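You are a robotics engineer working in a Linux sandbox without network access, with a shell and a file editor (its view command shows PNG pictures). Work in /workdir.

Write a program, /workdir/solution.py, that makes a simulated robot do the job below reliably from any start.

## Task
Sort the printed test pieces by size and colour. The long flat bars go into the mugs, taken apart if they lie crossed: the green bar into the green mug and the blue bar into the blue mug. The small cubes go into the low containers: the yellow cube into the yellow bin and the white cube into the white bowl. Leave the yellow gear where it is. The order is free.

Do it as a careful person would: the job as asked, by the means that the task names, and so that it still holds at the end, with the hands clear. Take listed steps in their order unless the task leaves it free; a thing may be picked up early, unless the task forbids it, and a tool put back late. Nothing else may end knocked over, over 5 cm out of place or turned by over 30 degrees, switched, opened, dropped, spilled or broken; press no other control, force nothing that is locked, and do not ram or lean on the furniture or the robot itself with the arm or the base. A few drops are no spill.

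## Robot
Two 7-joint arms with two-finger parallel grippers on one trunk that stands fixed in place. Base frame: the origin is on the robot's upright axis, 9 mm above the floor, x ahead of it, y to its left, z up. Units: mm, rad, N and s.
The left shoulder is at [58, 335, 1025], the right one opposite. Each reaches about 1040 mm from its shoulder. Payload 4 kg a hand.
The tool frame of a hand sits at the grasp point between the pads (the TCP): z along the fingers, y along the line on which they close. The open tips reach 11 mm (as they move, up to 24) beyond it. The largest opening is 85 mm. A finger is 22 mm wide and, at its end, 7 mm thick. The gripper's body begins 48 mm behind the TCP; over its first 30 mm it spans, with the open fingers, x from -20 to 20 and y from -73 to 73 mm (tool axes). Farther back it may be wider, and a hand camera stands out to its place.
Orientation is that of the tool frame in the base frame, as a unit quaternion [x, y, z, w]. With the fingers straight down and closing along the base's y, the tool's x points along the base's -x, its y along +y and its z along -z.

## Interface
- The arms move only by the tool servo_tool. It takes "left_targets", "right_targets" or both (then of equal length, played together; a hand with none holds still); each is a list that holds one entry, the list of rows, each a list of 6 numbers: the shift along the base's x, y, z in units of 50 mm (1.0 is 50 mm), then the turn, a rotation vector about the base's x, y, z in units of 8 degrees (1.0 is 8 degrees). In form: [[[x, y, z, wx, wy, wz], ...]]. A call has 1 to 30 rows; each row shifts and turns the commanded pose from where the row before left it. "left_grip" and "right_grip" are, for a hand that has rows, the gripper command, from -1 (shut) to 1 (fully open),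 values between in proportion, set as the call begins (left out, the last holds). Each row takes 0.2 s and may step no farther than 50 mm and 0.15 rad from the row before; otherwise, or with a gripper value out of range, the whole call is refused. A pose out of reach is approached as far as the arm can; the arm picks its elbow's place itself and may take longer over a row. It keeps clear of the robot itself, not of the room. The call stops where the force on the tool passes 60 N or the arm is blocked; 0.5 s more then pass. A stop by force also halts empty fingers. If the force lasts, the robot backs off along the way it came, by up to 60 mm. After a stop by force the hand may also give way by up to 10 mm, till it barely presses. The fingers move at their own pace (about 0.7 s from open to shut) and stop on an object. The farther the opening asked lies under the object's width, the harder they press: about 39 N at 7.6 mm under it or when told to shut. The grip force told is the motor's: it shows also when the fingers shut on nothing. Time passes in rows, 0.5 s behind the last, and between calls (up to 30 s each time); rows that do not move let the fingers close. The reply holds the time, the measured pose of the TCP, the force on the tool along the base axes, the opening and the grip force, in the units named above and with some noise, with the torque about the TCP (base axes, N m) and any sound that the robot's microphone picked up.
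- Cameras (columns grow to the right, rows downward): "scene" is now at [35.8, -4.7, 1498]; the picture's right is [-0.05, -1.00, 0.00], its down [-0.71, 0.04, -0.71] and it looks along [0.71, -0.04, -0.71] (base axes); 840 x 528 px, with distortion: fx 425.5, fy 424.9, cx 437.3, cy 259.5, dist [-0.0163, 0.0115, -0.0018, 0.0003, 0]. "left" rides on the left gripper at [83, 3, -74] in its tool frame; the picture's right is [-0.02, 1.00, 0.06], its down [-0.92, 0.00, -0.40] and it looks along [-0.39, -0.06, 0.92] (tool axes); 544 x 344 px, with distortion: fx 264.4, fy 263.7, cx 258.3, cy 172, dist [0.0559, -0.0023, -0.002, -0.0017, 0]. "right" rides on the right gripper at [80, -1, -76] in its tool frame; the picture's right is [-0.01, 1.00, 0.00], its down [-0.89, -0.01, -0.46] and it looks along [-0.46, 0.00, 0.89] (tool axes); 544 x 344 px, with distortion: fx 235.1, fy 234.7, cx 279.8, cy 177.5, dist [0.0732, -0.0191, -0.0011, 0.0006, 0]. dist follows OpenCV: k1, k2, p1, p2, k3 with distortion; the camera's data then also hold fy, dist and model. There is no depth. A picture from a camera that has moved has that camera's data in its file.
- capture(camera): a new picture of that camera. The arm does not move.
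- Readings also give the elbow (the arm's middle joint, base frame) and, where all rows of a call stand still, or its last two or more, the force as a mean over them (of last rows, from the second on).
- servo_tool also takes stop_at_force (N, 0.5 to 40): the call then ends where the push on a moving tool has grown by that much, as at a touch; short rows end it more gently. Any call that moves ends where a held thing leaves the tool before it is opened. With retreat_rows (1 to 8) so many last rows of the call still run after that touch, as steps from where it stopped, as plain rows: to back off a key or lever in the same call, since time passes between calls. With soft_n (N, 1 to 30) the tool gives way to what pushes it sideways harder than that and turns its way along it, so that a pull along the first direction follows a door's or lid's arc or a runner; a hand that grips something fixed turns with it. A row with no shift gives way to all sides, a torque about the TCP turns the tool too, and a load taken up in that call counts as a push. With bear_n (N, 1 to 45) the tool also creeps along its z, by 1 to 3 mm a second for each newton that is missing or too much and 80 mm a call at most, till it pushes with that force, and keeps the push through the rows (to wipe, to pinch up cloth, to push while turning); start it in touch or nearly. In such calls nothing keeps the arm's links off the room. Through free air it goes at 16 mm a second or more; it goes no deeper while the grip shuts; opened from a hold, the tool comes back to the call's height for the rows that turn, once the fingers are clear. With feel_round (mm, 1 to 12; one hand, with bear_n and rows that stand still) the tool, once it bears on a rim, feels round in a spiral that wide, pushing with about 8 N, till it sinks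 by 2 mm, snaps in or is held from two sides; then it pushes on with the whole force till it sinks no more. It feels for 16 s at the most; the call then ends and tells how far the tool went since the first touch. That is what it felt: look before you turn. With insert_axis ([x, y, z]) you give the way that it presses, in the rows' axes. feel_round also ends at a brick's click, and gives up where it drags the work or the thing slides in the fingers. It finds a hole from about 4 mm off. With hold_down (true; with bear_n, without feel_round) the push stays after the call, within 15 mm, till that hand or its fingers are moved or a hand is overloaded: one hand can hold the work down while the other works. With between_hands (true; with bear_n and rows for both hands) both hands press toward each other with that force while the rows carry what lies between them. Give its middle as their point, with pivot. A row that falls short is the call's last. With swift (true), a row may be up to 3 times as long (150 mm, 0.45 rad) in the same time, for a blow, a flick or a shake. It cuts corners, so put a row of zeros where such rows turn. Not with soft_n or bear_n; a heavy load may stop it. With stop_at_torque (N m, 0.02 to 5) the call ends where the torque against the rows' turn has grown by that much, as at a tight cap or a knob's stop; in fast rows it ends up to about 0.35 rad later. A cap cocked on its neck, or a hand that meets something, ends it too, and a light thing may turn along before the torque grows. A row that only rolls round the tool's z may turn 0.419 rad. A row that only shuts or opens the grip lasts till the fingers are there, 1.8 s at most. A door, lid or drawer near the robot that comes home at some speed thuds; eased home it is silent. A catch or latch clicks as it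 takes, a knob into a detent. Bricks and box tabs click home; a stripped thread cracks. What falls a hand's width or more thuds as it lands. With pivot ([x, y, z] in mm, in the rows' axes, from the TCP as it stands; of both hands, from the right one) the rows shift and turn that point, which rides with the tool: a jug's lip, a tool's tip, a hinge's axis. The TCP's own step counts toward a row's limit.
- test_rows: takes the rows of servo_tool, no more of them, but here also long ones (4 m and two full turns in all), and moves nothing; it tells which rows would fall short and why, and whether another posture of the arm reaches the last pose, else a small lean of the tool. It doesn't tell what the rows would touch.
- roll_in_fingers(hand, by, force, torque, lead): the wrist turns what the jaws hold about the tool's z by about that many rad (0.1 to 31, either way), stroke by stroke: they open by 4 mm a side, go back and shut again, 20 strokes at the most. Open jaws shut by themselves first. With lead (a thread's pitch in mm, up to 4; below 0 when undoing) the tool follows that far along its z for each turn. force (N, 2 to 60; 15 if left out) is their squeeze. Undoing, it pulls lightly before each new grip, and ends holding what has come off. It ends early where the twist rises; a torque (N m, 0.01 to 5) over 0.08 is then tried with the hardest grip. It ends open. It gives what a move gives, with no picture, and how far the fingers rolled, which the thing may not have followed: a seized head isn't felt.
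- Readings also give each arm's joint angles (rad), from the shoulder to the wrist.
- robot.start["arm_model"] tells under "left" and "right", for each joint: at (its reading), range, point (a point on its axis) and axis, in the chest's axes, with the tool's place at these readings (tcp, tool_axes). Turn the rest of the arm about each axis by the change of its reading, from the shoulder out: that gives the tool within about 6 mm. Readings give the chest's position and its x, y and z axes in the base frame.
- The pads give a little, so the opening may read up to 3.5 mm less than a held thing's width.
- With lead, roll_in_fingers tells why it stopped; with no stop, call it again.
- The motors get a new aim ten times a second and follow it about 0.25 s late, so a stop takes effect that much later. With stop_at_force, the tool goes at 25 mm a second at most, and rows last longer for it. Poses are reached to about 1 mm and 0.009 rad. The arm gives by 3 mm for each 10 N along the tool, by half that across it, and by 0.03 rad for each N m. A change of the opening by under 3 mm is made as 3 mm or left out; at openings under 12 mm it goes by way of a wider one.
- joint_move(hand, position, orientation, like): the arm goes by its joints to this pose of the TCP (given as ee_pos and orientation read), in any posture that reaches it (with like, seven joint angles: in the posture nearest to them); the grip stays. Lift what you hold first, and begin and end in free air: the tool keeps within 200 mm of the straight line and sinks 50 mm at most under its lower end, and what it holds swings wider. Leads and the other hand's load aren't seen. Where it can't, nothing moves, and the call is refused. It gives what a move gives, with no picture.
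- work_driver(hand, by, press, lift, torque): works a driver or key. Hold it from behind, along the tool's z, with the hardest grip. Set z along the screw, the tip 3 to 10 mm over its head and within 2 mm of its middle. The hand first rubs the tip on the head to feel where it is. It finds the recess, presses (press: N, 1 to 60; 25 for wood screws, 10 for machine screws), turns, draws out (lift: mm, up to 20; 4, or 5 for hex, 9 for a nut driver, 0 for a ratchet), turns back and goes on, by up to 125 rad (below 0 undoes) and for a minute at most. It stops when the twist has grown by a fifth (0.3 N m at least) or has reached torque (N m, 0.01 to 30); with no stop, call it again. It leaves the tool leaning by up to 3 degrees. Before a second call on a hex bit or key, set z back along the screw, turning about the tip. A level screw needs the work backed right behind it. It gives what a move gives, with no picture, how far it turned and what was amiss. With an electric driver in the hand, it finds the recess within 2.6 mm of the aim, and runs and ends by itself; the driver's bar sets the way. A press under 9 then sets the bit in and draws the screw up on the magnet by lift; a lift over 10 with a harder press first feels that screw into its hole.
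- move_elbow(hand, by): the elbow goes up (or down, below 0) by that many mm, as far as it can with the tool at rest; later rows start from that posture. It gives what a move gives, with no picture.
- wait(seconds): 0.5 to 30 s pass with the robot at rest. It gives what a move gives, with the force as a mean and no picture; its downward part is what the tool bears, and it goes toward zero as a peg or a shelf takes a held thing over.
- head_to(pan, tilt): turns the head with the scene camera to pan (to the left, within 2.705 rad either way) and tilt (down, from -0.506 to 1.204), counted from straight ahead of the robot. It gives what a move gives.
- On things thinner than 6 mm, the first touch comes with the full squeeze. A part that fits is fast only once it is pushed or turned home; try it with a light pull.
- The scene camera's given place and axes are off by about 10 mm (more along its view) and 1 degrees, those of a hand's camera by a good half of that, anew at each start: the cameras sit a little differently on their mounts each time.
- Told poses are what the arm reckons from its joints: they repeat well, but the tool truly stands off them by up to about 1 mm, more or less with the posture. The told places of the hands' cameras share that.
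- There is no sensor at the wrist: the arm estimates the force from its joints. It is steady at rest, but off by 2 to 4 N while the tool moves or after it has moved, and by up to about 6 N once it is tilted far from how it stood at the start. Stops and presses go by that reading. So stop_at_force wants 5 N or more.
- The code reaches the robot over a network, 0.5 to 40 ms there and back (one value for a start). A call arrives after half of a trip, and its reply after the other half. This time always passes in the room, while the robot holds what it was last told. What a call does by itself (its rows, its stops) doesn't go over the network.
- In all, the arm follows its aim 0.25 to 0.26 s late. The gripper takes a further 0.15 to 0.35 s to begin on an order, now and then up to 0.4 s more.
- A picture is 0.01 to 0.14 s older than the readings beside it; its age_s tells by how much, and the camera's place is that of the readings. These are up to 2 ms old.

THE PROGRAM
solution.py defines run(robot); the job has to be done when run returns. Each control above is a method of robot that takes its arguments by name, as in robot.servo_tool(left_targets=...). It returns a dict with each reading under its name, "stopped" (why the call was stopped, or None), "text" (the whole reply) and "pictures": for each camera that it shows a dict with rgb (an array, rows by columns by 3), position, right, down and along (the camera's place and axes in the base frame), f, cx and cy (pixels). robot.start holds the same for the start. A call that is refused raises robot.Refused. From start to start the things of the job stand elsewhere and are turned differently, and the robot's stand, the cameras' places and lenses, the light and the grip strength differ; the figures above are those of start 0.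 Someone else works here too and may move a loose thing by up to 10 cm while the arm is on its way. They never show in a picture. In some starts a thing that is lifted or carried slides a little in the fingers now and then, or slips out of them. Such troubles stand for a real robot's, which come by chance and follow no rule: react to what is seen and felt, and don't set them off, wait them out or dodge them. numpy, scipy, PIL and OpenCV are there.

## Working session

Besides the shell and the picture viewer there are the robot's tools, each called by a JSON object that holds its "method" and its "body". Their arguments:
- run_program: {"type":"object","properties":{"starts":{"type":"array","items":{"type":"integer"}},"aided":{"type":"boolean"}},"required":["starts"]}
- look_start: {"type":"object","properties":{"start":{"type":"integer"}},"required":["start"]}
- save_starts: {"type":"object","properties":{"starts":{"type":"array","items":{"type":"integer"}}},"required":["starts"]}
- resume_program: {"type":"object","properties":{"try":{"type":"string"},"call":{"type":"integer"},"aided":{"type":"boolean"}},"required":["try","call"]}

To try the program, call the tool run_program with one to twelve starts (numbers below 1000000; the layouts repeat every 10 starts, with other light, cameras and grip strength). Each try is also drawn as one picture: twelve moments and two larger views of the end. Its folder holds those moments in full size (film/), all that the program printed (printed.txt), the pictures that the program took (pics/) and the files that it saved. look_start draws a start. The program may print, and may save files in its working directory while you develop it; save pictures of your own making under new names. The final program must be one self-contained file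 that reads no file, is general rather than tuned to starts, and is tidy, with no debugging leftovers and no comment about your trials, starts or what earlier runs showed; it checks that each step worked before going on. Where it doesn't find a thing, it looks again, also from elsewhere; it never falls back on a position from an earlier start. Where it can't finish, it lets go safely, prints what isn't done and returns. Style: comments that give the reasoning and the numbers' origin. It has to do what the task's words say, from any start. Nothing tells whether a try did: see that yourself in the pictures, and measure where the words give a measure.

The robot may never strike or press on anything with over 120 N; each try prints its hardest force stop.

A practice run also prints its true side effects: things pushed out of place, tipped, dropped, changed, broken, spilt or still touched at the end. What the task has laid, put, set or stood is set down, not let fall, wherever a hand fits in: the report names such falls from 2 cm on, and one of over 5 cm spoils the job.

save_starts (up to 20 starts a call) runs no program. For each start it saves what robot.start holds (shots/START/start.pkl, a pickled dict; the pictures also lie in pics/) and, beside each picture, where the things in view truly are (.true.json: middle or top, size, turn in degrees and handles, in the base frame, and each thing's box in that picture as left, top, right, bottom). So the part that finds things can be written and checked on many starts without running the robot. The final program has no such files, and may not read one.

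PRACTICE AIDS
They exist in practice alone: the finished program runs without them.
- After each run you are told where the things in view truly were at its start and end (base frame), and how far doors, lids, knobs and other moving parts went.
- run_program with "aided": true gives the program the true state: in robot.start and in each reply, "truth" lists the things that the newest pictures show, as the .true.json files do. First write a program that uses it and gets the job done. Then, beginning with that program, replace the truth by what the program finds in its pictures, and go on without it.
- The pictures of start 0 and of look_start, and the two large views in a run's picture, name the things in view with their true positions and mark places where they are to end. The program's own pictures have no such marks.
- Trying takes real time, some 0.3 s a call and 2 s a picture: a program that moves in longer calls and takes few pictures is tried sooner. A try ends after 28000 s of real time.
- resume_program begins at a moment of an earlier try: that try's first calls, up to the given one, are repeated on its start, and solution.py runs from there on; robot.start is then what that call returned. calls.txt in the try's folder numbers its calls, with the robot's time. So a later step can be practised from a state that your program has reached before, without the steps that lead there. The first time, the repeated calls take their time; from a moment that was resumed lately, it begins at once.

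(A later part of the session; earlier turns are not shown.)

```bash
cd /workdir && cat src/c_fit.py
```

```text
# ---------------------------------------------------------------------------- outline fits

def face_level(colour, brightness=0.0):
    """A measure that is high on a face of this colour. Brightness tells a lit top from its sides."""
    return lambda rgb: tint(rgb, colour) + brightness * tint(rgb, "bright")


def find_edges(view, points, outward, level, reach):
    """Seek the steepest fall of `level` within `reach` pixels along each outward normal."""
    pixels = view.project(points)
    normals = view.project(points + outward) - pixels
    normals /= np.linalg.norm(normals, axis=1, keepdims=True) + 1e-9
    steps = np.arange(-reach - 1, reach + 1.1, 0.25)
    rgb = view.read(pixels[:, None] + steps[:, None] * normals[:, None])
    levels = ndimage.gaussian_filter1d(level(rgb), 1.5, axis=1)
    falls = levels[:, :-8] - levels[:, 8:]  # over two pixels
    strength = falls.max(1) * (rgb.max(2).min(1) > 0)  # nothing counts at the picture's border
    weights = np.clip((strength - 0.03) / 0.05, 0, 1)  # wood grain falls by less than 0.03
    return pixels + steps[4:-4][falls.argmax(1), None] * normals, normals, weights


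def fit_outline(views, outline, level, start, spread, reaches):
    """Fit a shape's parameters to the edges in some pictures.

    `outline` turns parameters into points and outward normals; `spread` tells how far each
    parameter may plausibly lie from `start`. Returns the parameters and the share of the
    outline that lies on an edge.
    """
    start = params = np.array(start, float)

    def misses(trial):
        points = outline(trial)[0]
        return np.concatenate([((view.project(points) - found) * normals).sum(1)
                               for view, (found, normals, _) in zip(views, edges)])

    for reach in reaches:
        edges = [find_edges(view, *outline(params), level, reach) for view in views]
        weights = np.concatenate([edge[2] for edge in edges])
        for _ in range(4):  # Gauss-Newton, with little trust in edges far off the outline
            miss = misses(params)
            slopes = np.array([misses(params + nudge) - miss for nudge in np.diag(spread) / 1e3]) * 1e3
            trusted = slopes * weights / (1 + (miss / (0.3 * reach)) ** 2) ** 2
            params = params - spread * np.linalg.solve(
                trusted @ slopes.T + np.eye(len(start)), trusted @ miss + (params - start) / spread)
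    return params, float(np.mean(weights * (np.abs(misses(params)) < 1)))


def outline_of(thing):
    """Points round a thing's top face or rim, and their outward normals."""
    half = np.array([thing.length, thing.width, 0]) / 2
    if thing.shape in ("mug", "bowl"):
        outward = ring(1.0, 48)
        points = outward * half
    else:
        count = 40 if thing.shape == "bar" else 8
        points, outward = [], []
        for sign in (1, -1):
            for share in np.linspace(-1, 1, count + 2)[1:-1]:
                waist = np.interp(75 * abs(share), *BAR_PROFILE) / 10 if thing.shape == "bar" else 1
                points.append(half * (share, sign * waist, 0))
                outward.append((0, sign, 0))
            for share in np.linspace(-0.75, 0.75, 8):
                points.append(half * (sign, share, 0))
                outward.append((sign, 0, 0))
    return thing.top + np.array(points) @ thing.axes, np.array(outward) @ thing.axes


def fit_thing(views, guess, rise=15.0):
    """Refine a guess, whose height may be off by `rise`, on one picture or more."""
    def thing_from(params):
        return Thing(guess.name, params[:3], *params[3:], measured=True)

    is_bar = guess.shape == "bar"
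    level = face_level(guess.name.split()[0], {"cube": 0.5, "bar": 0.0}.get(guess.shape, 0.2))
    # A bar that lies partly on its edge looks narrower, so its width is left freer.
    spread = np.array([20, 20, rise, 0.5, 0.3 if is_bar else 1e-3,
                       0.04 * guess.length, (0.2 if is_bar else 0.04) * guess.width])
    reaches = (5, 3, 2, 3) if guess.shape in ("cube", "bar") else (16, 10, 5, 2, 3)
    start = [*guess.top, guess.yaw, guess.slope, guess.length, guess.width]
    params, score = fit_outline(views, lambda p: outline_of(thing_from(p)), level, start, spread, reaches)
    thing = thing_from(params)
    # Sizes vary by some percent only: an outline 15 % off belongs to something else.
    sizes = np.array([thing.length, thing.width]) / SIZES[thing.shape][:2]
    thing.score = score if np.abs(sizes[:1 if is_bar else 2] - 1).max() < 0.15 else 0.0
    return thing


def meet(views, points):
    """Where the sight lines through these points, one for each picture, come closest."""
    rays = [(p - v.origin) / np.linalg.norm(p - v.origin) for v, p in zip(views, points)]
    across = [np.eye(3) - np.outer(ray, ray) for ray in rays]
    return np.linalg.solve(sum(across), sum(a @ v.origin for a, v in zip(across, views)))


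def window(view, place, half, step=1.5):
    return Plan(view, [(c - half, c + half) for c in place[:2]], step)


def cube_guesses(views, guess, bench):
    """Small patches of the cube's colour, or (in a container of that colour) bright ones."""
    sightings = []
    for view in views:
        plan = window(view, guess.top, 130)
        sightings.append([patch.top for colour in (guess.name.split()[0], "bright") for patch in
                          spot_patch(plan, guess.name, guess.top[2], colour, 5, 18, 12)[:4]])
    for pair in itertools.product(*sightings):
        top = meet(views, pair)
        if bench - 30 < top[2] < bench + 60 and np.linalg.norm(views[0].project(top) - views[0].project(pair[0])) < 3:
            yield from (Thing(guess.name, top, yaw) for yaw in rad([0, 30, 60]))


def bar_guesses(views, guess, bench):
    """Bars whose two ends are placed in space from both pictures, so they may lie aslant."""
    sightings = [spot_bar(window(view, guess.top, 190, 2), guess.name, guess.top[2], guess.name.split()[0])[:3]
                 for view in views]
    for pair in itertools.product(*sightings):
        ways = [heading(pair[0].yaw + wrap(bar.yaw - pair[0].yaw, np.pi)) for bar in pair]
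        tail, head = (meet(views, [bar.top + side * bar.length * way for bar, way in zip(pair, ways)])
                      for side in (-0.5, 0.5))
        span = head - tail
        if min(head[2], tail[2]) > bench - 50:
            yield Thing(guess.name, (head + tail) / 2, np.arctan2(span[1], span[0]),
                        np.arcsin(span[2] / np.linalg.norm(span)))


def container_guesses(views, guess, bench):
    """Openings near the guess. From above, a mug shows its white inside."""
    colour = "white" if guess.shape == "mug" else guess.name.split()[0]
    length, width, height = SIZES[guess.shape]
    plan = window(views[0], guess.top, 190, 3)
    patches = spot_patch(plan, guess.name, bench + height, colour, 0.45 * width - 4, 0.55 * length + 10, 8)
    tops = [patch.top for patch in patches if np.linalg.norm((patch.top - guess.top)[:2]) < 75]
    for top in [*tops[:2], guess.top]:
        for yaw in rad(np.arange(0, 180, 30)) if guess.shape == "bin" else [0.0]:
            yield Thing(guess.name, top, yaw)


def measure(views, guess, bench):
    """The thing that two pictures from above show near the guess, or None."""
    guesses = {"cube": cube_guesses, "bar": bar_guesses}.get(guess.shape, container_guesses)
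    fits = [fit_thing(views, start) for start in guesses(views, guess, bench)]
    return max(fits, key=lambda thing: thing.score, default=None)


def tip_reach(opening):
    """How far the fingertips stand beyond the TCP. They swing on links 57.5 mm long."""
    return np.sqrt(57.5 ** 2 - (opening / 2 - 5.7) ** 2) - 32.9


def camera_error(view, tcp, axes):
    """How a hand camera truly sits (see View.corrected), and how well that is shown.

    It is read from the dark outline of the fully open pads, whose place is known: the
    rounded front corner and outer side of each, its tip, and its far inner edge.
    """
    points, outward = [], []
    for side, share in itertools.product((1, -1), np.linspace(0, 1, 8)):
        points += [(11, side * (44 + 4 * share), 8.2), (11, side * 49.6, 6.5 - 4.5 * share),
                   (6 - 12 * share, side * 42.55, 10.2), (-10.5, side * 42.55, 5 - 18 * share)]
        outward += [(0.8, 0, 0.6), (0, side, 0), (0, -side, 0), (0, -side, 0)]
    points, outward = tcp + np.array(points) @ axes.T, np.array(outward) @ axes.T

    def darkness(rgb):
        return -np.minimum(rgb.max(-1), 200) / 200

    def outline(error):
        """The pads where the uncorrected camera would have to find them."""
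        true = view.corrected(error)
        return view.origin + (points - true.origin) @ true.axes.T @ view.axes, outward

    # The told place is off by some 5 mm, and more along the view: try all such shifts first.
    sideways = np.arange(-16, 16.1, 1.0)
    shifts = np.array(list(itertools.product(sideways, sideways, np.arange(-30, 30.1, 1.5))))
    moved = points - (shifts @ view.axes)[:, None]
    contrast = np.concatenate([darkness(view.colours(part - outward)) - darkness(view.colours(part + outward))
                               for part in np.array_split(moved, 8)])
    shift = shifts[np.minimum(contrast, 0.25).mean(1).argmax()]
    return fit_outline([view], outline, darkness, [*shift, 0, 0, 0],
                       np.array([6, 6, 6, 0.002, 0.002, 0.01]), (4, 2, 3))


def bar_slide(view, bar, grasp, pose):
    """How a held bar has slid between the pads: a shift in the tool frame, a turn about its y.

    The camera sees the nearer half of the bar between the fingers; the farther the free end
    has sunk, the narrower it looks. Returns None if the bar is not made out.
    """
    points, outward = outline_of(replace(bar, width=SIZES["bar"][1]))
    points, outward = grasp.to_tool(points) - PINCH, outward @ grasp.axes

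    def outline(params):
        along, deeper, turn, blur = params
        turned = Rotation.from_rotvec((0, turn, 0)).as_matrix()
        slid = PINCH + (along, 0, deeper) + (points + blur * outward) @ turned.T
        return pose.to_base(slid), outward @ (pose.axes @ turned).T

    fits = [fit_outline([view], outline, face_level(bar.name.split()[0]), (0, 0, turn, 0),
                        np.array([4, 2, 0.2, 0.3]), (10, 5, 2, 3)) for turn in rad([0, 15, 30, 50])]
    (along, deeper, turn, _), score = max(fits, key=lambda fit: fit[1])
    return (np.array([along, 0, deeper]), turn, score)
```

```bash
cd /workdir && cat src/d_arm.py src/e_plan.py
```

```text
# ---------------------------------------------------------------------------- the arms

SHOULDERS = {"left": np.array([58.0, 335.0, 1025.0]), "right": np.array([58.0, -335.0, 1025.0])}
WRIST_TO_TCP = 309
WRIST_REACH = 724  # upper arm 421 plus forearm 314, less what keeps the elbow a little bent
OPEN = 85
TRAVEL_HEIGHT = 150  # of the fingertips over the bench; a bar in a mug stands 131 mm high


class Setback(Exception):
    """A step did not work; the piece has to be tried again."""


@dataclass
class Pose:
    """A pose of the hand whose fingers close along a level line.

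    `yaw` is the heading of the camera's side of the hand; `tilt` swings the fingers from
    straight down toward that heading.
    """
    tcp: np.ndarray
    yaw: float
    tilt: float

    @classmethod
    def putting(cls, point, place, yaw, tilt):
        """The pose that has this point of the tool frame at this place."""
        return cls(place - cls(place, yaw, tilt).axes @ point, yaw, tilt)

    @property
    def axes(self):
        ahead, cos, sin = heading(self.yaw), np.cos(self.tilt), np.sin(self.tilt)
        return np.array([cos * ahead + sin * UP, heading(self.yaw - np.pi / 2), sin * ahead - cos * UP]).T

    def to_base(self, points):
        return self.tcp + np.asarray(points) @ self.axes.T

    def to_tool(self, points):
        return (points - self.tcp) @ self.axes

    def shifted(self, shift):
        return replace(self, tcp=self.tcp + shift)

    def at_height(self, height):
        return self.shifted((height - self.tcp[2]) * UP)


class Arm:
    def __init__(self, robot, side):
        self.robot, self.side, self.shoulder = robot, side, SHOULDERS[side]
        self.outward = np.sign(self.shoulder[1])
        self.reply = robot.start
        self.camera_error, self.camera_score = np.zeros(6), 0.0
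        # The last joint's stop lies where the camera points at the elbow, which stands
        # outward; so the first turn is made by way of the inner side.
        self.pose = Pose(self.shoulder, -self.outward * rad(60), 0.0)
        self.take_measured_pose()
        if side in robot.start["pictures"]:
            self.view(robot.start["pictures"][side])

    @property
    def opening(self):
        return self.reply[f"{self.side}_gripper_width"]

    def measured(self):
        return (np.array(self.reply[f"{self.side}_ee_pos"], float),
                Rotation.from_quat(self.reply[f"{self.side}_orientation"]).as_matrix())

    def take_measured_pose(self):
        tcp, axes = self.aim = self.measured()
        yaw = np.arctan2(axes[0, 1], -axes[1, 1])
        self.pose = Pose(tcp, self.pose.yaw + wrap(yaw - self.pose.yaw), np.arctan2(axes[2, 0], -axes[2, 2]))

    def view(self, picture=None):
        """A picture of the hand camera, corrected by the best sight of the open pads so far."""
        view = View(picture or self.robot.capture(camera=self.side)["pictures"][self.side])
        if self.camera_score < 0.93 and self.opening > OPEN - 1:
            error, score = camera_error(view, *self.measured())
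            if score > max(self.camera_score, 0.55):
                self.camera_error, self.camera_score = error, score
        return view

    def bearing(self, place):
        return np.arctan2(place[1] - self.shoulder[1], place[0] - self.shoulder[0])

    def wrist(self, pose):
        return pose.to_base((0, 0, -WRIST_TO_TCP)) - self.shoulder

    def reaches(self, pose):
        return 300 < np.linalg.norm(self.wrist(pose)) <= WRIST_REACH

    def drawn_in(self, pose):
        """The pose, drawn level toward the shoulder as far as the reach demands."""
        wrist = self.wrist(pose)
        level = wrist * (1, 1, 0)
        allowed = np.sqrt(max(WRIST_REACH ** 2 - wrist[2] ** 2, 0))
        return pose.shifted(level * min(allowed / np.linalg.norm(level) - 1, 0))

    def rows_through(self, goals, step, point):
        """Rows that lead a point of the tool frame on straight lines through some poses."""
        rows = []
        for goal in goals:
            start, end = (np.array([*p.to_base(point), p.yaw, p.tilt]) for p in (self.pose, goal))
            way = max(np.linalg.norm((end - start)[:3]), np.linalg.norm(goal.tcp - self.pose.tcp))
            # A row may turn by 0.15 rad; 0.11 leaves room to take out a lean of the hand.
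            count = int(np.ceil(max(way / step, np.linalg.norm((end - start)[3:]) / 0.11, 1)))
            for state in np.linspace(start, end, count + 1)[1:]:
                self.pose = self.drawn_in(Pose.putting(point, state[:3], *state[3:]))
                shift = self.pose.tcp - self.aim[0]
                turn = Rotation.from_matrix(self.pose.axes @ self.aim[1].T).as_rotvec()
                parts = int(np.ceil(max(np.linalg.norm(shift) / 49, np.linalg.norm(turn) / 0.145, 1)))
                rows += [(np.r_[shift / 50, turn / rad(8)] / parts).tolist()] * parts
                self.aim = self.pose.tcp, self.pose.axes
        return rows

    def move(self, *goals, step=35, point=np.zeros(3), **options):
        """Go through some poses; returns why the arm stopped early, or None."""
        rows = self.rows_through(goals, step, point)
        for first in range(0, len(rows), 30):
            self.reply = self.robot.servo_tool(**{f"{self.side}_targets": [rows[first:first + 30]]}, **options)
            if self.reply["stopped"]:
                break
        # A fast move ends some mm behind its aim and settles there; a slow one is at rest.
        behind = np.linalg.norm(self.measured()[0] - self.aim[0])
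        stopped = self.reply["stopped"] or ("the arm fell short" if behind > 15 else None)
        if stopped or "stop_at_force" in options:
            self.take_measured_pose()
        return stopped

    def travel(self, *goals, **options):
        """Move through free air, where any stop is a setback."""
        stopped = self.move(*goals, **options)
        if stopped:
            raise Setback(stopped)

    def approach(self, goal, **options):
        """Move near things, at the 25 mm/s that a force guard allows. True if nothing was met."""
        return not self.move(goal, step=5, stop_at_force=8, **options)

    def touch(self, goal):
        """Creep at 10 mm/s, so that a late stop adds only some 8 N. True if something was met."""
        return bool(self.move(goal, step=2, stop_at_force=5.5))

    def grip(self, opening):
        self.reply = self.robot.servo_tool(**{f"{self.side}_targets": [[[0.0] * 6]],
                                              f"{self.side}_grip": float(2 * opening / OPEN - 1)})

    def rise(self, height):
        """Go straight up until the TCP is at least this high."""
        if self.pose.tcp[2] < height - 5:
            self.move(self.pose.at_height(height), step=20)

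    def park(self):
        """Wait at the robot's side, out of the scene camera's view and the other arm's way."""
        rest = Pose(self.shoulder + (270, 115 * self.outward, 55), -self.outward * rad(30), 0.0)
        if np.linalg.norm(self.pose.tcp - rest.tcp) > 20 and self.move(rest):
            # The rows ran into a joint's end: unwind by the joints, to an elbow-up posture.
            self.reply = self.robot.joint_move(
                hand=self.side, position=rest.tcp.tolist(), like=[-0.4, 0, 0, 1.8, 0, 1.4, 0.9],
                orientation=Rotation.from_matrix(rest.axes).as_quat().tolist())
            self.pose = rest
            self.take_measured_pose()


# ---------------------------------------------------------------------------- planning

class Scene:
    """What the scene camera shows: rough places of the things, and where the bench is clear."""

    def __init__(self, view, bench):
        self.plan = plan = Plan(view, WORK_AREA, 3)
        self.offset = np.zeros(3)  # from this camera's places to those that a hand measures
        self.sightings = {name: spot(plan, name, bench) for name in THINGS}
        landmarks = [found[0] for name, found in self.sightings.items() if found and shape_of(name) != "cube"]
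        clear = self.bare_bench(bench, landmarks)
        for thing in landmarks:
            clear |= np.hypot(plan.x - thing.top[0], plan.y - thing.top[1]) < thing.length / 2 + 25
        # Bridge the small things and the streaks of light, 50 mm across at most.
        near = ndimage.distance_transform_edt(~clear) * plan.step < 25
        clear = ndimage.binary_fill_holes(ndimage.distance_transform_edt(near) * plan.step >= 25)
        self.front = np.percentile(plan.x[clear], 1) if clear.any() else WORK_AREA[0][0]
        self.beyond = (ndimage.distance_transform_edt(~clear) - ndimage.distance_transform_edt(clear)) * plan.step
        # Labels and the insides of mugs look like cubes, but do not lie on the clear bench.
        for name in GOALS:
            self.sightings[name].sort(key=lambda thing: -thing.score / (1 + max(self.off_bench(thing.top), 0) / 8))
        self.things = {name: found[0] for name, found in self.sightings.items() if found}

    def bare_bench(self, bench, landmarks):
        """The area among the landmarks that no sharp edge crosses. Shadows have soft edges."""
        plan = self.plan
        light = np.log(plan.colours(bench) + 10)
        detail = cv2.GaussianBlur(light - cv2.GaussianBlur(light, (0, 0), 2), (0, 0), 0.7)
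        edges = np.abs(detail).mean(-1) > 0.018  # just over the wood's grain
        marks, _ = ndimage.label(edges, np.ones((3, 3)))
        edges &= np.bincount(marks.ravel())[marks] > 25  # specks are no edges
        # Keeping 15 mm off the edges shuts the small gaps in them.
        areas, _ = ndimage.label(ndimage.distance_transform_edt(~edges) * plan.step > 15)
        flat = [thing.top for thing in landmarks if thing.shape in ("bar", "gear", "bowl")]
        middle = np.median(flat, 0) if flat else (plan.x.mean(), 0)
        close = np.hypot(plan.x - middle[0], plan.y - middle[1]) < 150
        chosen = 1 + np.argmax(np.bincount(areas[close], minlength=2)[1:])
        return ndimage.distance_transform_edt(areas != chosen) * plan.step <= 21

    def off_bench(self, points):
        """How far points lie outside the clear bench, seen from above (below 0 inside)."""
        corner = (self.plan.x[0, 0], self.plan.y[0, 0])
        cells = np.rint(((points - self.offset)[..., :2] - corner) / self.plan.step).astype(int)
        cells = np.clip(cells, 0, np.array(self.beyond.shape) - 1)
        return self.beyond[cells[..., 0], cells[..., 1]]

    def align(self, thing, limit):
        """Take a measured thing in, and shift the rough places as far as its own was off."""
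        rough = self.things.get(thing.name, thing)
        shift = (thing.top - rough.top) * (1, 1, 0)
        if not rough.measured and np.linalg.norm(shift) < limit:
            self.offset = self.offset + shift
            for found in itertools.chain(*self.sightings.values()):
                found.top = found.top + shift
        self.things[thing.name] = thing


def outside(thing, points):
    """How far points lie outside a thing's footprint (below 0 inside)."""
    offsets = points - thing.top
    if thing.shape in ("mug", "bowl", "gear"):
        return np.linalg.norm(offsets[..., :2], axis=-1) - thing.length / 2
    if thing.shape != "bar" and not thing.measured:  # its turn is not known
        return np.linalg.norm(offsets[..., :2], axis=-1) - np.hypot(thing.length, thing.width) / 2
    along, across = (np.abs(offsets @ heading(thing.yaw + turn)) for turn in (0, np.pi / 2))
    half_width = np.interp(along, *BAR_PROFILE) if thing.shape == "bar" else thing.width / 2
    return np.maximum(along - thing.length / 2 * np.cos(thing.slope), across - half_width)


def above(thing, points):
    offsets = points - thing.top
    return offsets[..., 2] - np.tan(thing.slope) * (offsets @ heading(thing.yaw))


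@functools.cache
def hand_points(opening):
    """Points on the hand, in the tool frame, as measured on side views of it."""
    tip, gap = tip_reach(opening), opening / 2
    parts = [  # z from, to; x from, to; inner y; outer y from, to
        (tip, tip - 7, -11, 11, gap, gap + 7, gap + 7),  # pad
        (tip - 7, tip - 36, -11, 11, gap, gap + 13, gap + 13),  # finger
        (tip - 36, tip - 47, -13.5, 13.5, gap, gap + 14, gap + 31),  # knuckle
        (tip - 47, tip - 70, -13.5, 13.5, 0, gap + 31, gap / 2 + 49),  # outer link
        (tip - 70, tip - 93, -13.5, 13.5, 0, gap / 2 + 49, 67),
        (tip - 55, -95, -20, 20, 0, gap + 14, 42),  # palm
        (-95, -320, -42, 42, 0, 38, 46),  # body and wrist
        (-80, -125, -55, -30, 0, 17, 17),  # plug box
        (-74, -120, 58, 105, 0, 22, 22),  # camera
        (-125, -180, 38, 80, 0, 47, 47)]  # the wrist's own camera housing
    return np.array([(x, side * y, z0 + share * (z1 - z0))
                     for z0, z1, x0, x1, inner, y0, y1 in parts for share in np.linspace(0, 1, 6)
                     for x in np.linspace(x0, x1, 3) for y in (inner, y0 + share * (y1 - y0))
                     for side in (1, -1)])


def crowding(scene, bench, pose, opening, ignore):
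    """What it costs that the hand comes near other things; infinite if it would hit one."""
    points = pose.to_base(hand_points(opening))
    # What stands beyond the clear bench is unknown, and taken to be of travelling height.
    low = points[(points[:, 2] < bench + TRAVEL_HEIGHT) & (points[:, 0] > scene.front + 80)]
    cost = 0.4 * np.clip(scene.off_bench(low) + 10, 0, 80).max(initial=0)
    for thing in scene.things.values():
        if thing.name in ignore:
            continue
        beside, over = outside(thing, points), above(thing, points)
        if thing.shape in ("bin", "bowl") and outside(thing, pose.tcp) < 0:
            wall = 2 - 0.4 * over * (thing.shape == "bowl")  # a bowl narrows downward
            beside = np.maximum(beside, -beside - wall)
        gap = np.maximum(beside, over).min()
        if gap < (1 if thing.measured else -8):
            return np.inf
        cost += max(15 - gap, 0) ** 2 / 10
        if thing.shape == "mug":  # its handle stands out 38 mm, to a side that is not known
            cost += 0.5 * max(5 - np.maximum(beside - 38, over + 8).min(), 0)
    return cost


@dataclass
class Hold:
    """How a piece sits in the hand: its foot (a bar's free end, a cube's middle) in the tool
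    frame, and the tilt of the hand at which it lies level."""
    foot: np.ndarray
    level_tilt: float


GRASP_OPENING = 38  # 9 mm to spare on either side of a piece


def grasp_choices(arm, piece, bench, depth):
    """Grasps of a piece, as (cost, pose, hold). A cube is taken `depth` below its top."""
    tip = np.array([0, 0, tip_reach(piece.width)])
    bearing = arm.bearing(piece.top)
    if piece.shape == "cube":  # closing a little askew only turns the cube into line
        turns = itertools.product((0, 90, 180, 270), (0, -15, 15, -28, 28), range(-48, 49, 4))
    else:  # leaning over the bar by more than 22 degrees, the hand could not stand it up
        turns = itertools.product((0, 180), (0, -8, 8), range(-44, 23, 2))
    for side, askew, lean in turns:
        yaw = bearing + wrap(piece.yaw + rad(side + askew) - bearing)
        if piece.shape == "cube":
            foot = piece.top - 10 * UP
            pose = Pose.putting(tip - (depth - 10) * UP, foot, yaw, rad(lean))
            lowest = piece.top[2] - 18
        else:
            # By the tab under the camera, so that the rest hangs down when the hand tilts up.
            sign = np.cos(rad(side))
            along, middle = sign * piece.axes[0], piece.top - 2 * piece.axes[2]
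            foot = middle - along * piece.length / 2
            pose = Pose.putting(tip - 7 * UP, middle + along * (piece.length / 2 - 12),
                                yaw, sign * piece.slope + rad(lean))
            lowest = bench
        # Draw back along the fingers till their lower corner is off the bench.
        sunk = lowest - (pose.to_base(tip)[2] - 11 * abs(np.sin(pose.tilt)))
        pose = pose.shifted(-pose.axes[:, 2] * max(sunk, 0) / max(np.cos(pose.tilt), 0.3))
        cost = 0.4 * abs(lean) + abs(askew) + 0.15 * max(np.degrees(abs(yaw - bearing)) - 90, 0)
        if arm.reaches(pose.shifted(15 * UP)):
            yield cost, pose, Hold(pose.to_tool(foot), rad(lean))


def cheapest(choices, scene, bench, opening, ignore):
    """The (cost, pose, ...) that is cheapest with its crowding added, or None."""
    best = (np.inf,)
    for cost, pose, *rest in sorted(choices, key=lambda choice: choice[0]):
        if cost >= best[0]:
            break
        cost += crowding(scene, bench, pose, opening, ignore)
        if cost < best[0]:
            best = (cost, pose, *rest)
    return best if len(best) > 1 else None


def mug_choices(arm, mug, bench, hold):
    """Poses that stand a bar on a mug's floor, leaning away from the hand, as (cost, pose).

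    Let go, it leans on the rim at 36 degrees; at 25 it is nearly there and still has 10 mm
    to spare at foot and rim.
    """
    floor = bench + FLOOR["mug"]
    for turn, lean in itertools.product(range(-45, 46, 15), range(5, 31, 5)):
        yaw, tilt = arm.bearing(mug.top) + rad(turn), hold.level_tilt + rad(90 - lean)
        back = (mug.top[2] - floor) / 2 * np.tan(rad(lean))
        pose = Pose.putting(hold.foot, np.r_[mug.top[:2], floor] - back * heading(yaw), yaw, tilt)
        if tilt < rad(85) and arm.reaches(mug_entry(pose, mug, hold)):
            yield 0.1 * abs(turn) + 0.5 * abs(lean - 25), pose


def mug_entry(pose, mug, hold):
    """The same pose with the bar's foot just over the opening, a little short of its middle."""
    return pose.shifted(mug.top + 12 * UP - 8 * heading(pose.yaw) - pose.to_base(hold.foot))


RELEASE_OPENING = 25  # any wider, and the knuckles could wedge in the bin


def tray_choices(arm, tray, bench, hold):
    """Poses that bring a cube down in a bin or bowl as far as the hand fits, as (cost, pose).

    The knuckles are about as wide as the bin, and a far bin is only reached with a tilted
    hand. The cost is mainly the height in mm at which the cube has to be let go.
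    """
    corners = np.array(list(itertools.product((-10, 10), repeat=3))) @ Pose(UP, 0, hold.level_tilt).axes
    points = np.vstack([corners, hand_points(RELEASE_OPENING) - hold.foot])
    shifts = [(0, 0)] if tray.shape == "bowl" else list(itertools.product(range(-8, 33, 4), range(-12, 13, 4)))
    margin = 12 if tray.shape == "bowl" else 5  # the wall, and the error of its place
    floor = np.r_[tray.top[:2], bench + FLOOR[tray.shape]]
    for turn, tilt in itertools.product(range(-90, 91, 6), range(0, 57, 2)):
        turned = Pose(np.zeros(3), arm.bearing(tray.top) + rad(turn), rad(tilt))
        body = turned.to_base(points)
        places = floor - body[:8, 2].min() * UP + shifts @ np.array([heading(turned.yaw), turned.axes[:, 1]])
        placed = places[:, None] + body[body[:, 2] < tray.top[2] - bench]
        lifts = np.where(outside(tray, placed) > -margin, 3 - above(tray, placed), 0).max(1, initial=0)
        costs = lifts + 0.05 * np.abs(shifts).sum(1) + 0.02 * abs(turn) + 0.1 * abs(tilt - np.degrees(hold.level_tilt))
        tcps = places + lifts[:, None] * UP - turned.to_base(hold.foot)
        costs[np.linalg.norm(tcps + 30 * UP + arm.wrist(turned), axis=1) > WRIST_REACH] = np.inf
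        if costs.min() < 45:  # a fall of 50 mm would spoil the job
            yield costs.min(), turned.shifted(tcps[costs.argmin()])


def detour(scene, start, end, goal):
    """A place to carry a piece by, so that it would fall on the bench and in no other container."""
    across = np.cross(UP, end - start) / (np.linalg.norm(end - start) + 1e-9)
    others = [thing for thing in scene.things.values() if thing.shape in FLOOR and thing.name != goal]

    def cost(via):
        way = np.vstack([np.linspace(start, via, 12), np.linspace(via, end, 12)])
        risk = np.clip(scene.off_bench(way) + 30, 0, None) + sum(np.clip(30 - outside(t, way), 0, None) for t in others)
        return np.linalg.norm(np.diff(way, axis=0), axis=1) @ (1 + risk[1:] / 5)

    return min((start + share * (end - start) + aside * across
                for aside in range(-160, 161, 20) for share in (0.5, 0.2, 0.8)), key=cost)
```

```bash
cd /workdir && cat aided.py && cat tmp/data.py && cat tmp/t_true.py && ls runs tmp
```

```text
import numpy as np, cv2, pickle, time, json
from scipy.spatial.transform import Rotation as Rot
rad=np.radians
def frame(psi,th):
    c,s,ct,st=np.cos(psi),np.sin(psi),np.cos(th),np.sin(th)
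    return np.array([[ct*c,s,st*c],[ct*s,-c,st*s],[st,0,-ct]])
SH={'left':np.array([58,335,1025.]),'right':np.array([58,-335,1025.])}
SG={'left':1,'right':-1}
NAMES=['gbar','gmug','bbar','bmug','ycube','bin','wcube','bowl','gear']
Z=np.array([0,0,1.])
def wrap(a): return (a+np.pi)%(2*np.pi)-np.pi
np.set_printoptions(suppress=True)
def extra(l): return ' '.join('!!'+x for x in l['text'].split('\n') if not x.startswith(('time_s','left_','right_','left joints','right joints','chest','head','stopped')))
class B:
    def __init__(s,robot):
        s.r=robot; s.last=robot.start; s.ang={'left':[-np.pi,0],'right':[np.pi,0]}; s.f=open('log.txt','w'); s.T={}; s.pics=[]
    def log(s,*a): print(*a,file=s.f,flush=True)
    def upd(s,rep):
        t=[x for x in rep['truth'] if x['name']!='boxed spool']
        if not s.T:
            s.T=dict(zip(NAMES,t)); return
        from scipy.optimize import linear_sum_assignment as lsa
        ks=list(s.T)
        if not t: return
        C=np.array([[np.linalg.norm(np.array(x['centre'])-s.T[k]['centre'])**.5+1e4*(x['name']!=s.T[k]['name']) for k in ks] for x in t])
        for i,j in zip(*lsa(C)):
            if C[i,j]>1e3: continue
            x=t[i];k=ks[j]
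            if C[i,j]>1.1 or abs(x['tilt']-s.T[k]['tilt'])>1:
                h=min(SH,key=lambda h:np.linalg.norm(s.pose(h)[0]-x['centre'])); p,R=s.pose(h)
                s.log('      *',k,x['centre'],x['yaw'],x['tilt'],x['foot_top_z'],'in tool',np.round(R.T@(x['centre']-p),1))
            s.T[k]=x
    def pose(s,h): return np.array(s.last[h+'_ee_pos']),Rot.from_quat(s.last[h+'_orientation']).as_matrix()
    def go(s,h,p,ang=None,step=35,grip=None,tag='',**k):
        p0,R0=s.pose(h); a0=np.array(s.ang[h]); a1=a0 if ang is None else np.array(ang)
        p=np.array(p,float)
        n=int(max(1,np.ceil(np.linalg.norm(p-p0)/step),np.ceil(np.linalg.norm(a1-a0)/0.125)))
        rows=[]
        for i in range(1,n+1):
            R=frame(*(a0+(a1-a0)*i/n)); w=Rot.from_matrix(R@R0.T).as_rotvec(); w*=min(1,0.149/(np.linalg.norm(w)+1e-9)); R0=Rot.from_rotvec(w).as_matrix()@R0
            rows.append(list(map(float,np.r_[(p-p0)/n/50,w/rad(8)])))
        for i in range(0,len(rows),30):
            a={h+'_targets':[rows[i:i+30]]}
            if grip is not None: a[h+'_grip']=grip/42.5-1
            s.last=s.r.servo_tool(**a,**k)
            if s.last['stopped']: s.log('STOP',s.last['stopped']); break
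        s.ang[h]=a1; q,R=s.pose(h); l=s.last
        s.log(tag,h,l['time_s'],np.round(p),np.round(np.degrees(a1)),'err',np.round(q-p,1),round(np.degrees(Rot.from_matrix(R@frame(*a1).T).magnitude()),1),'F',l[h+'_ft_force'],'w',l[h+'_gripper_width'],np.round(l[h+'_joint angles'],1),np.round(l[h+'_elbow']),extra(l))
        s.upd(s.last)
    def grip(s,h,w):
        s.last=s.r.servo_tool(**{h+'_targets':[[[0]*6]],h+'_grip':w/42.5-1}); s.log('grip',s.last[h+'_gripper_width'],s.last[h+'_grasp_force'],extra(s.last)); s.upd(s.last)
    def cap(s,c,tag):
        r=s.r.capture(camera=c); s.log('cap',c,tag); s.upd(r); p=dict(r['pictures'][c]); p['rgb']=cv2.imencode('.png',p['rgb'])[1]
        s.pics.append(dict(tag=tag,cam=c,pic=p,T=dict(s.T),last={k:v for k,v in s.last.items() if k not in('pictures','truth','text')}))
def reach(h,p,ang): return np.linalg.norm(p-309*frame(*ang)[:,2]-SH[h])
def park(b,h): b.go(h,[330,SG[h]*450,1080],[-SG[h]*rad(30),0],tag='park')
def look(b,h,c,tag,d=230):
    psi=np.arctan2(*(c-SH[h])[1::-1])
    for th in range(24,80,3):
        R=frame(psi,rad(th)); p=c-R@(np.array([80,0,-76])+d*np.array([-.35,0,.937]))
        if reach(h,p,(psi,rad(th)))<700: break
    b.go(h,p,(psi,rad(th)),tag='look '+tag); b.cap(h,tag)
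def mugc(t): y=rad(t['yaw']); return np.array([t['centre'][0]-18*np.cos(y),t['centre'][1]-18*np.sin(y),t['foot_top_z'][1]])
def top(t): return np.array([*t['centre'][:2],t['foot_top_z'][1]])
def cube(b,k,ck,zt):
    h='right'
    b.grip(h,85)
    look(b,h,top(b.T[ck]),ck)
    def place(c):
        c=np.array([*c[:2],zt+(16 if ck=='bowl' else 48)]); psi=np.arctan2(*(c-SH[h])[1::-1])
        for th in range(0,60,2):
            a=(psi,rad(th)); p=c+3*Z-frame(*a)@[0,0,24.5]+min(22,35*np.tan(rad(th)))*np.array([np.cos(psi),np.sin(psi),0])*(ck=='bin')
            if reach(h,p,a)<715: return p,a
    pp,pa=place(b.T[ck]['centre'])
    for it in range(3):
        c=np.array(b.T[k]['centre']); r=np.arctan2(*(c-SH[h])[1::-1]); psi=r+wrap(4*(rad(b.T[k]['yaw'])-r))/4
        for th in range(int(np.degrees(pa[1])),60,2):
            a=(psi,rad(th)); p=c+3*Z-frame(*a)@[0,0,24.5]
            if reach(h,p+30*Z,a)<715: break
        z=frame(*a)[:,2]
        b.go(h,p-110*z,a,tag='hover'); b.cap(h,k)
        if np.linalg.norm(c-b.T[k]['centre'])<3: break
    b.go(h,p-30*z,grip=45,tag='pre'); b.go(h,p,step=5,stop_at_force=8,tag='down'); b.cap(h,k+' at'); b.grip(h,0)
    b.go(h,p-60*z+70*Z,tag='lift'); b.cap(h,k+' held')
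    look(b,h,top(b.T[ck]),ck+' held',d=200)
    pp,pa=place(b.T[ck]['centre']); z=frame(*pa)[:,2]
    b.go(h,pp-50*z+50*Z,pa,tag='over'); b.cap(h,ck+' over'); b.go(h,pp+12*Z,step=5,stop_at_force=8,tag='in'); b.go(h,pp-8*Z,step=2,stop_at_force=6,tag='touch'); b.cap(h,ck+' in')
    b.grip(h,25); b.go(h,pp-50*z+60*Z,step=15,tag='out'); b.grip(h,85)
    look(b,h,top(b.T[ck]),ck+' done')
def bar(b,k,ck,zt):
    h='left'
    b.grip(h,85)
    look(b,h,mugc(b.T[ck]),ck)
    for it in range(3):
        c=np.array(b.T[k]['centre']); psi=rad(-60)+wrap(2*(rad(b.T[k]['yaw'])-rad(-60)))/2
        g=np.array([c[0]+64*np.cos(psi),c[1]+64*np.sin(psi),zt])
        for th in range(0,40,2):
            a=(psi,rad(th)); p=g-frame(*a)@[0,0,23]+11*np.sin(rad(th))*Z
            if reach(h,p+20*Z,a)<718: break
        z=frame(*a)[:,2]
        for t2 in range(th,50,2):
            a2=(psi,rad(t2)); p2=g-150*frame(*a2)[:,2]-30*np.array([np.cos(psi),np.sin(psi),0])
            if reach(h,p2,a2)<715: break
        b.go(h,p2,a2,tag='hover'); b.cap(h,k)
        if np.linalg.norm(c-b.T[k]['centre'])<3: break
    b.go(h,p+20*Z,a,grip=38,tag='pre'); b.go(h,p-5*Z,step=2,stop_at_force=6,tag='down'); b.go(h,b.pose(h)[0]+2*Z,tag='back'); b.cap(h,k+' at'); b.grip(h,0)
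    b.go(h,p+20*Z,step=8,tag='lift0')
    b.go(h,[560,g[1],zt+250],tag='lift'); b.cap(h,k+' held'); b.cap('scene',k+' held')
    end=frame(*a).T@(np.array([c[0]-75*np.cos(psi),c[1]-75*np.sin(psi),c[2]])-p-2*Z)
    for it in range(3):
        m=mugc(b.T[ck]); ps=np.arctan2(*(m-SH[h])[1::-1]); pa=(ps,a[1]+rad(65)); u=np.array([np.cos(ps),np.sin(ps),0]); off=frame(*pa)@end
        b.go(h,m+30*Z-90*u-off,pa,tag='before'); b.cap(h,ck+' before')
        b.go(h,m+20*Z-off,pa,tag='over'); b.cap(h,ck+' over')
        if np.linalg.norm(m-mugc(b.T[ck]))<3: break
    b.go(h,m-72*Z-18*u-off,step=5,stop_at_force=6,tag='in'); b.go(h,m-95*Z-20*u-off,step=2,stop_at_force=5,tag='touch'); b.cap(h,ck+' in')
    b.grip(h,40); b.go(h,b.pose(h)[0]-70*frame(*pa)[:,2]+30*Z,step=15,tag='out'); b.grip(h,85)
    look(b,h,mugc(b.T[ck]),ck+' done',d=260)
def run(robot):
    b=B(robot)
    try:
        b.upd=lambda r:None
        park(b,'left'); park(b,'right'); robot.head_to(pan=0.0,tilt=0.8)
        del b.upd
        b.cap('scene','survey'); zt=b.T['bin']['foot_top_z'][0]
        cube(b,'ycube','bin',zt); cube(b,'wcube','bowl',zt); park(b,'right')
        bar(b,'gbar','gmug',zt); bar(b,'bbar','bmug',zt); park(b,'left'); b.cap('scene','end')
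    finally:
        pickle.dump(b.pics,open('pics.pkl','wb'))
import pickle,cv2,numpy as np,glob
def load(run):
    L=pickle.load(open(f'/workdir/runs/{run}/pics.pkl','rb'))
    for e in L: e['pic']['rgb']=cv2.imdecode(e['pic']['rgb'],1); e['run']=run
    return L
def sheet(ims,cols,path,scale=1):
    ims=[cv2.resize(i,None,fx=scale,fy=scale,interpolation=cv2.INTER_AREA if scale<1 else cv2.INTER_CUBIC) for i in ims]
    while len(ims)%cols: ims.append(np.zeros_like(ims[0]))
    cv2.imwrite(path,np.vstack([np.hstack(ims[i:i+cols]) for i in range(0,len(ims),cols)])[...,::-1])
RUNS=[f'004_start{i}' for i in range(1,11)]
from t_spot import *
import copy
np.set_printoptions(precision=2,suppress=True,linewidth=150)
def corr(v,ax,p):
    w=copy.copy(v); w.origin=v.origin+ax@p[:3]; w.axes=Rotation.from_rotvec(rad(p[3:6])).as_matrix()@v.axes
    if len(p)>6: w.focal=v.focal*(1+p[6]/100)
    return w
def pose(e): h=e['cam']; return np.array(e['last'][h+'_ee_pos']),Rotation.from_quat(e['last'][h+'_orientation']).as_matrix()
if __name__=='__main__':
  OUT={}
  for r in RUNS:
    L=load(r)
    for h in ('right','left'):
        E=[e for e in L if e['cam']==h and (e['tag'] in K or e['tag'].endswith(' at'))]
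        V=[View(e['pic']) for e in E]
        p=np.r_[np.median([camera_shift(v,*pose(e))[0] for e,v in zip(E,V) if e['tag'] in K],0),0,0,0,0]
        obs=[]
        for e,v in zip(E,V):
            ax=pose(e)[1]; w=corr(v,ax,p)
            for k in ('gbar','bbar','ycube','wcube','bowl','bin','gmug','bmug'):
                t=e['T'][k]
                if t['tilt']>1 or (k in('bin','gmug','bmug','bowl') and e['tag']!=k): continue
                g=Thing(N[K.index(k)],ctr(t),rad(t['yaw']+90*(k=='bin'))); px=w.project(outline_of(g)[0])
                if px.min()<5 or px[:,0].max()>539 or px[:,1].max()>339: continue
                f=fit_thing([w],g,0.01)
                if f.score>0.7 and np.linalg.norm(f.top-g.top)<9:
                    obs.append((v,ax,g.top,w.project(f.top)))
                    if 'bar' in k:
                        for s in(1,-1): obs.append((v,ax,g.top+s*75*g.axes[0],w.project(f.top+s*f.length/2*f.axes[0])))
        res=lambda p:np.r_[np.concatenate([corr(v,ax,p).project(P)-u for v,ax,P,u in obs]),p[:3]/20,p[3:6]/2,p[6]/0.01]
        o=least_squares(res,p,loss='soft_l1'); OUT[r,h]=o.x; print(r[-2:],h[0],len(obs),o.x,np.median(np.abs(o.fun)).round(2))
  pickle.dump(OUT,open('truecal.pkl','wb'))
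runs:
002_start0
003_start0
004_start1
004_start10
004_start2
004_start3
004_start4
004_start5
004_start6
004_start7
004_start8
004_start9

tmp:
a.png
b.png
brief.py
data.py
geo.py
prof.py
sol.py
t_bench.py
t_cal.py
t_fin.py
t_held.py
t_pad.py
t_spot.py
t_true.py
truecal.pkl
```

View /workdir/start0/pics/000_scene.png

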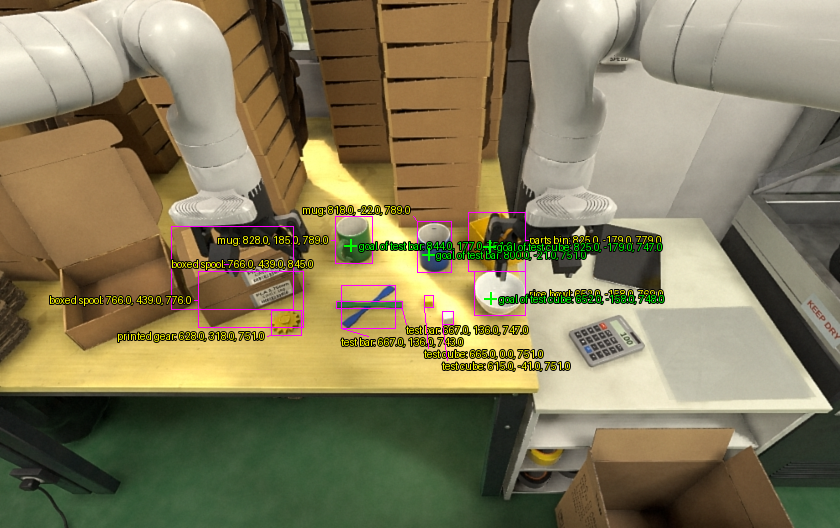

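```bash
cd /workdir && grep -h -B1 "^touch left" runs/004_start*/log.txt | grep "^touch" | cut -c1-130 | head -24; echo; grep -n -B3 -A3 "left the tool" runs/004_start*/log.txt | cut -c1-150 | head -70
```

```text
touch left 105.8 [811. 259. 886.] [-6. 65.] err [ 0.8 -0.   1. ] 0.4 F [-1.3, -2.3, 1.1] w 0.0 [-0.4  1.  -0.7  1.7 -0.3 -0.7  0.9
touch left 141.7 [858.  43. 888.] [-20.  65.] err [ 1.3 -0.2 10.7] 0.2 F [-1.3, -2.3, -0.7] w 20.0 [-0.1  1.2 -0.9  1.4 -0.6 -0.6 
touch left 102.4 [865. 173. 875.] [-11.  65.] err [ 0.3 -0.5  7.1] 0.2 F [0.6, -0.7, 3.3] w 20.1 [ 0.1  1.  -0.2  1.5 -0.1 -0.5  0
touch left 133.6 [816. -29. 877.] [-26.  65.] err [ 1.1 -1.   8.2] 0.4 F [-1.0, 0.1, 2.6] w 20.1 [ 0.3  1.  -0.3  1.4 -0.2 -0.4  0
touch left 102.1 [890. 117. 892.] [-15.  65.] err [0.2 0.  0.1] 0.2 F [-1.0, -0.6, 1.3] w 0.0 [ 0.   1.1 -0.4  1.3 -0.4 -0.4  0.7]
touch left 133.1 [907. -20. 891.] [-23.  73.] err [-0.3 -0.4  0.4] 0.3 F [-0.4, -0.4, -2.2] w 0.0 [ 0.2  1.2 -0.5  1.1 -0.2 -0.5  
touch left 101.7 [844. 308. 876.] [-2. 65.] err [ 0.6 -0.1  7.7] 0.0 F [-0.3, 1.7, 0.3] w 20.1 [-0.2  1.  -0.3  1.6 -0.2 -0.6  0.4
touch left 133.3 [864.  79. 878.] [-18.  65.] err [ 1.2 -0.3  8. ] 0.2 F [-1.2, 0.0, 2.1] w 20.1 [ 0.2  1.  -0.3  1.4 -0.2 -0.4  0
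touch left 111.1 [964.  84. 884.] [-15.  65.] err [1.1 0.2 5.7] 0.4 F [-0.9, -1.0, -0.5] w 20.1 [ 0.2  1.2 -0.1  0.9 -0.3 -0.1  0.
touch left 147.5 [ 936. -113.  885.] [-27.  69.] err [-0.2 -0.7 -0.1] 0.6 F [-2.9, 0.5, -1.3] w 0.0 [ 0.5  1.3 -0.1  0.7 -0.2 -0.1
touch left 106.1 [954. 129. 872.] [-13.  77.] err [ 1.6 -1.  10.1] 1.0 F [0.0, 1.5, -0.1] w 19.9 [-0.1  1.3 -0.6  1.1 -0.1 -0.6  0
touch left 141.7 [886. -39. 874.] [-24.  77.] err [ 2.2 -0.3  7.9] 0.4 F [1.4, 1.1, 4.8] w 19.9 [ 0.1  1.3 -0.7  1.2 -0.1 -0.6  0.
touch left 102.4 [917.   4. 889.] [-21.  65.] err [ 1.1  0.1 11.9] 0.4 F [1.2, 1.7, 1.2] w 19.9 [ 0.3  1.1 -0.1  1.1 -0.3 -0.2  0.
touch left 136.9 [ 909. -118.  889.] [-28.  71.] err [ 2.1 -0.9  7. ] 0.2 F [1.5, 1.2, -0.6] w 19.9 [ 0.4  1.3 -0.2  0.8 -0.2 -0.2
touch left 99.2 [791. 193. 877.] [-11.  65.] err [ 1.4 -0.7  8. ] 0.2 F [0.5, -2.3, -2.7] w 20.2 [-0.3  1.1 -0.8  1.8 -0.3 -0.8  0
touch left 130.4 [914.  36. 879.] [-19.  65.] err [ 0.  -0.1  0.9] 0.3 F [-0.6, -2.1, -2.7] w 0.0 [ 0.2  1.1 -0.2  1.1 -0.2 -0.3  
touch left 96.8 [801. -50. 879.] [-27.  65.] err [1.  0.2 7.2] 0.4 F [3.1, 0.4, 6.5] w 19.9 [ 0.3  1.  -0.3  1.4 -0.2 -0.4  0.4] [
touch left 127.9 [ 724. -212.  881.] [-39.  65.] err [ 0.6 -0.7  8.1] 0.3 F [3.7, 0.8, 5.4] w 19.9 [ 0.6  1.  -0.2  1.4 -0.2 -0.4 
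touch left 99.3 [926. 139. 890.] [-13.  69.] err [0.8 0.5 7.3] 0.5 F [-0.5, 0.0, 4.1] w 20.1 [-0.   1.1 -0.5  1.2 -0.3 -0.5  0.7] 
touch left 132.3 [925. -67. 890.] [-25.  73.] err [ 1.  -0.7  6.8] 0.6 F [0.5, 0.0, -0.8] w 20.1 [ 0.2  1.3 -0.5  0.9 -0.3 -0.4  0

runs/004_start1/log.txt-75-grip 20.0 28.4 
runs/004_start1/log.txt-76-lift0 left 92.2 [627. 138. 795.] [-94.   0.] err [-0.3  0.2 -0.2] 0.2 F [-0.7, -1.8, -1.1] w 20.0 [ 0.2  0.9 -0.3  1.2  0.3
runs/004_start1/log.txt-77-      * gbar [631.0, 203.0, 775.0] -94.0 0 [772.0, 778.0] in tool [-64.8  -0.3  19.6]
runs/004_start1/log.txt:78:STOP stopped in row 5 (left hand): the held thing left the tool; the commanded pose is now the measured one
runs/004_start1/log.txt-79-lift left 93.5 [ 560.  138. 1002.] [-94.   0.] err [ 27.7   0.3 -87.4] 0.3 F [-0.3, -1.3, -0.4] w 0.0 [ 0.2  0.7 -0.3  1.3 
runs/004_start1/log.txt-80-      * gbar [625.0, 189.0, 758.0] -97.0 177 [752.0, 763.0] in tool [-52.3 -34.  156.8]
runs/004_start1/log.txt-81-cap left gbar held
--
runs/004_start2/log.txt-73-grip 20.0 29.7 
runs/004_start2/log.txt-74-lift0 left 88.3 [704.  39. 801.] [-93.   0.] err [-0.3  0.1 -0.4] 0.2 F [-0.6, -1.6, -1.2] w 20.0 [ 0.4  1.2 -0.2  0.5  0.2
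runs/004_start2/log.txt-75-      * gbar [707.0, 104.0, 782.0] -93.0 0 [780.0, 784.0] in tool [-65.   -0.1  18.4]
runs/004_start2/log.txt:76:STOP stopped in row 8 (left hand): the held thing left the tool; the commanded pose is now the measured one
runs/004_start2/log.txt-77-lift left 90.2 [ 560.   39. 1008.] [-93.   0.] err [ 17.1   0.7 -24.6] 0.1 F [1.5, -1.1, -1.3] w 0.0 [ 0.4  0.7 -0.2  1.   
runs/004_start2/log.txt-78-      * gbar [557.0, 61.0, 760.0] -109.0 0 [758.0, 762.0] in tool [-20.4  21.5 223.3]
runs/004_start2/log.txt-79-cap left gbar held
--
runs/004_start2/log.txt-103-grip 20.0 29.9 
runs/004_start2/log.txt-104-lift0 left 120.8 [751.  62. 802.] [-43.   8.] err [-0.1 -0.2  0.7] 0.3 F [0.0, -1.8, -0.5] w 20.0 [ 0.4  1.2  0.3  0.6 -0.
runs/004_start2/log.txt-105-      * bbar [708.0, 103.0, 779.0] -43.0 0 [776.0, 781.0] in tool [-63.   -0.9  15.2]
runs/004_start2/log.txt:106:STOP stopped in row 5 (left hand): the held thing left the tool; the commanded pose is now the measured one
runs/004_start2/log.txt-107-lift left 122.1 [ 560.   59. 1008.] [-43.   8.] err [ 104.2    1.5 -114.1] 0.3 F [-0.5, -0.1, -1.8] w 0.0 [ 0.5  0.9  0.3 
runs/004_start2/log.txt-108-      * bbar [657.0, 96.0, 760.0] -42.0 0 [758.0, 762.0] in tool [-48.  -20.5 128.4]
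runs/004_start2/log.txt-109-cap left bbar held
--
runs/004_start3/log.txt-17-look bin held right 26.7 [801. -83. 914.] [19. 24.] err [0.9 0.1 0.6] 0.4 F [-2.0, -1.6, 0.2] w 20.1 [ 0.4  1.   0.3  0.8 -
runs/004_start3/log.txt-18-      * ycube [812.0, -80.0, 889.0] 18.0 2 [878.0, 899.0] in tool [-1.1  0.8 27.2]
runs/004_start3/log.txt-19-cap right bin held
runs/004_start3/log.txt:20:STOP stopped in row 2 (right hand): the held thing left the tool; the commanded pose is now the measured one
runs/004_start3/log.txt-21-over right 27.9 [838. -70. 910.] [19. 26.] err [-0.8  0.2 -1.1] 0.2 F [-0.7, -0.8, -2.2] w 0.0 [ 0.4  1.1  0.3  0.6 -0.3  1
runs/004_start3/log.txt-22-      * ycube [836.0, -70.0, 755.0] -28.0 90 [745.0, 765.0] in tool [-68.7  -0.5 137.7]
runs/004_start3/log.txt-23-cap right bin over
```

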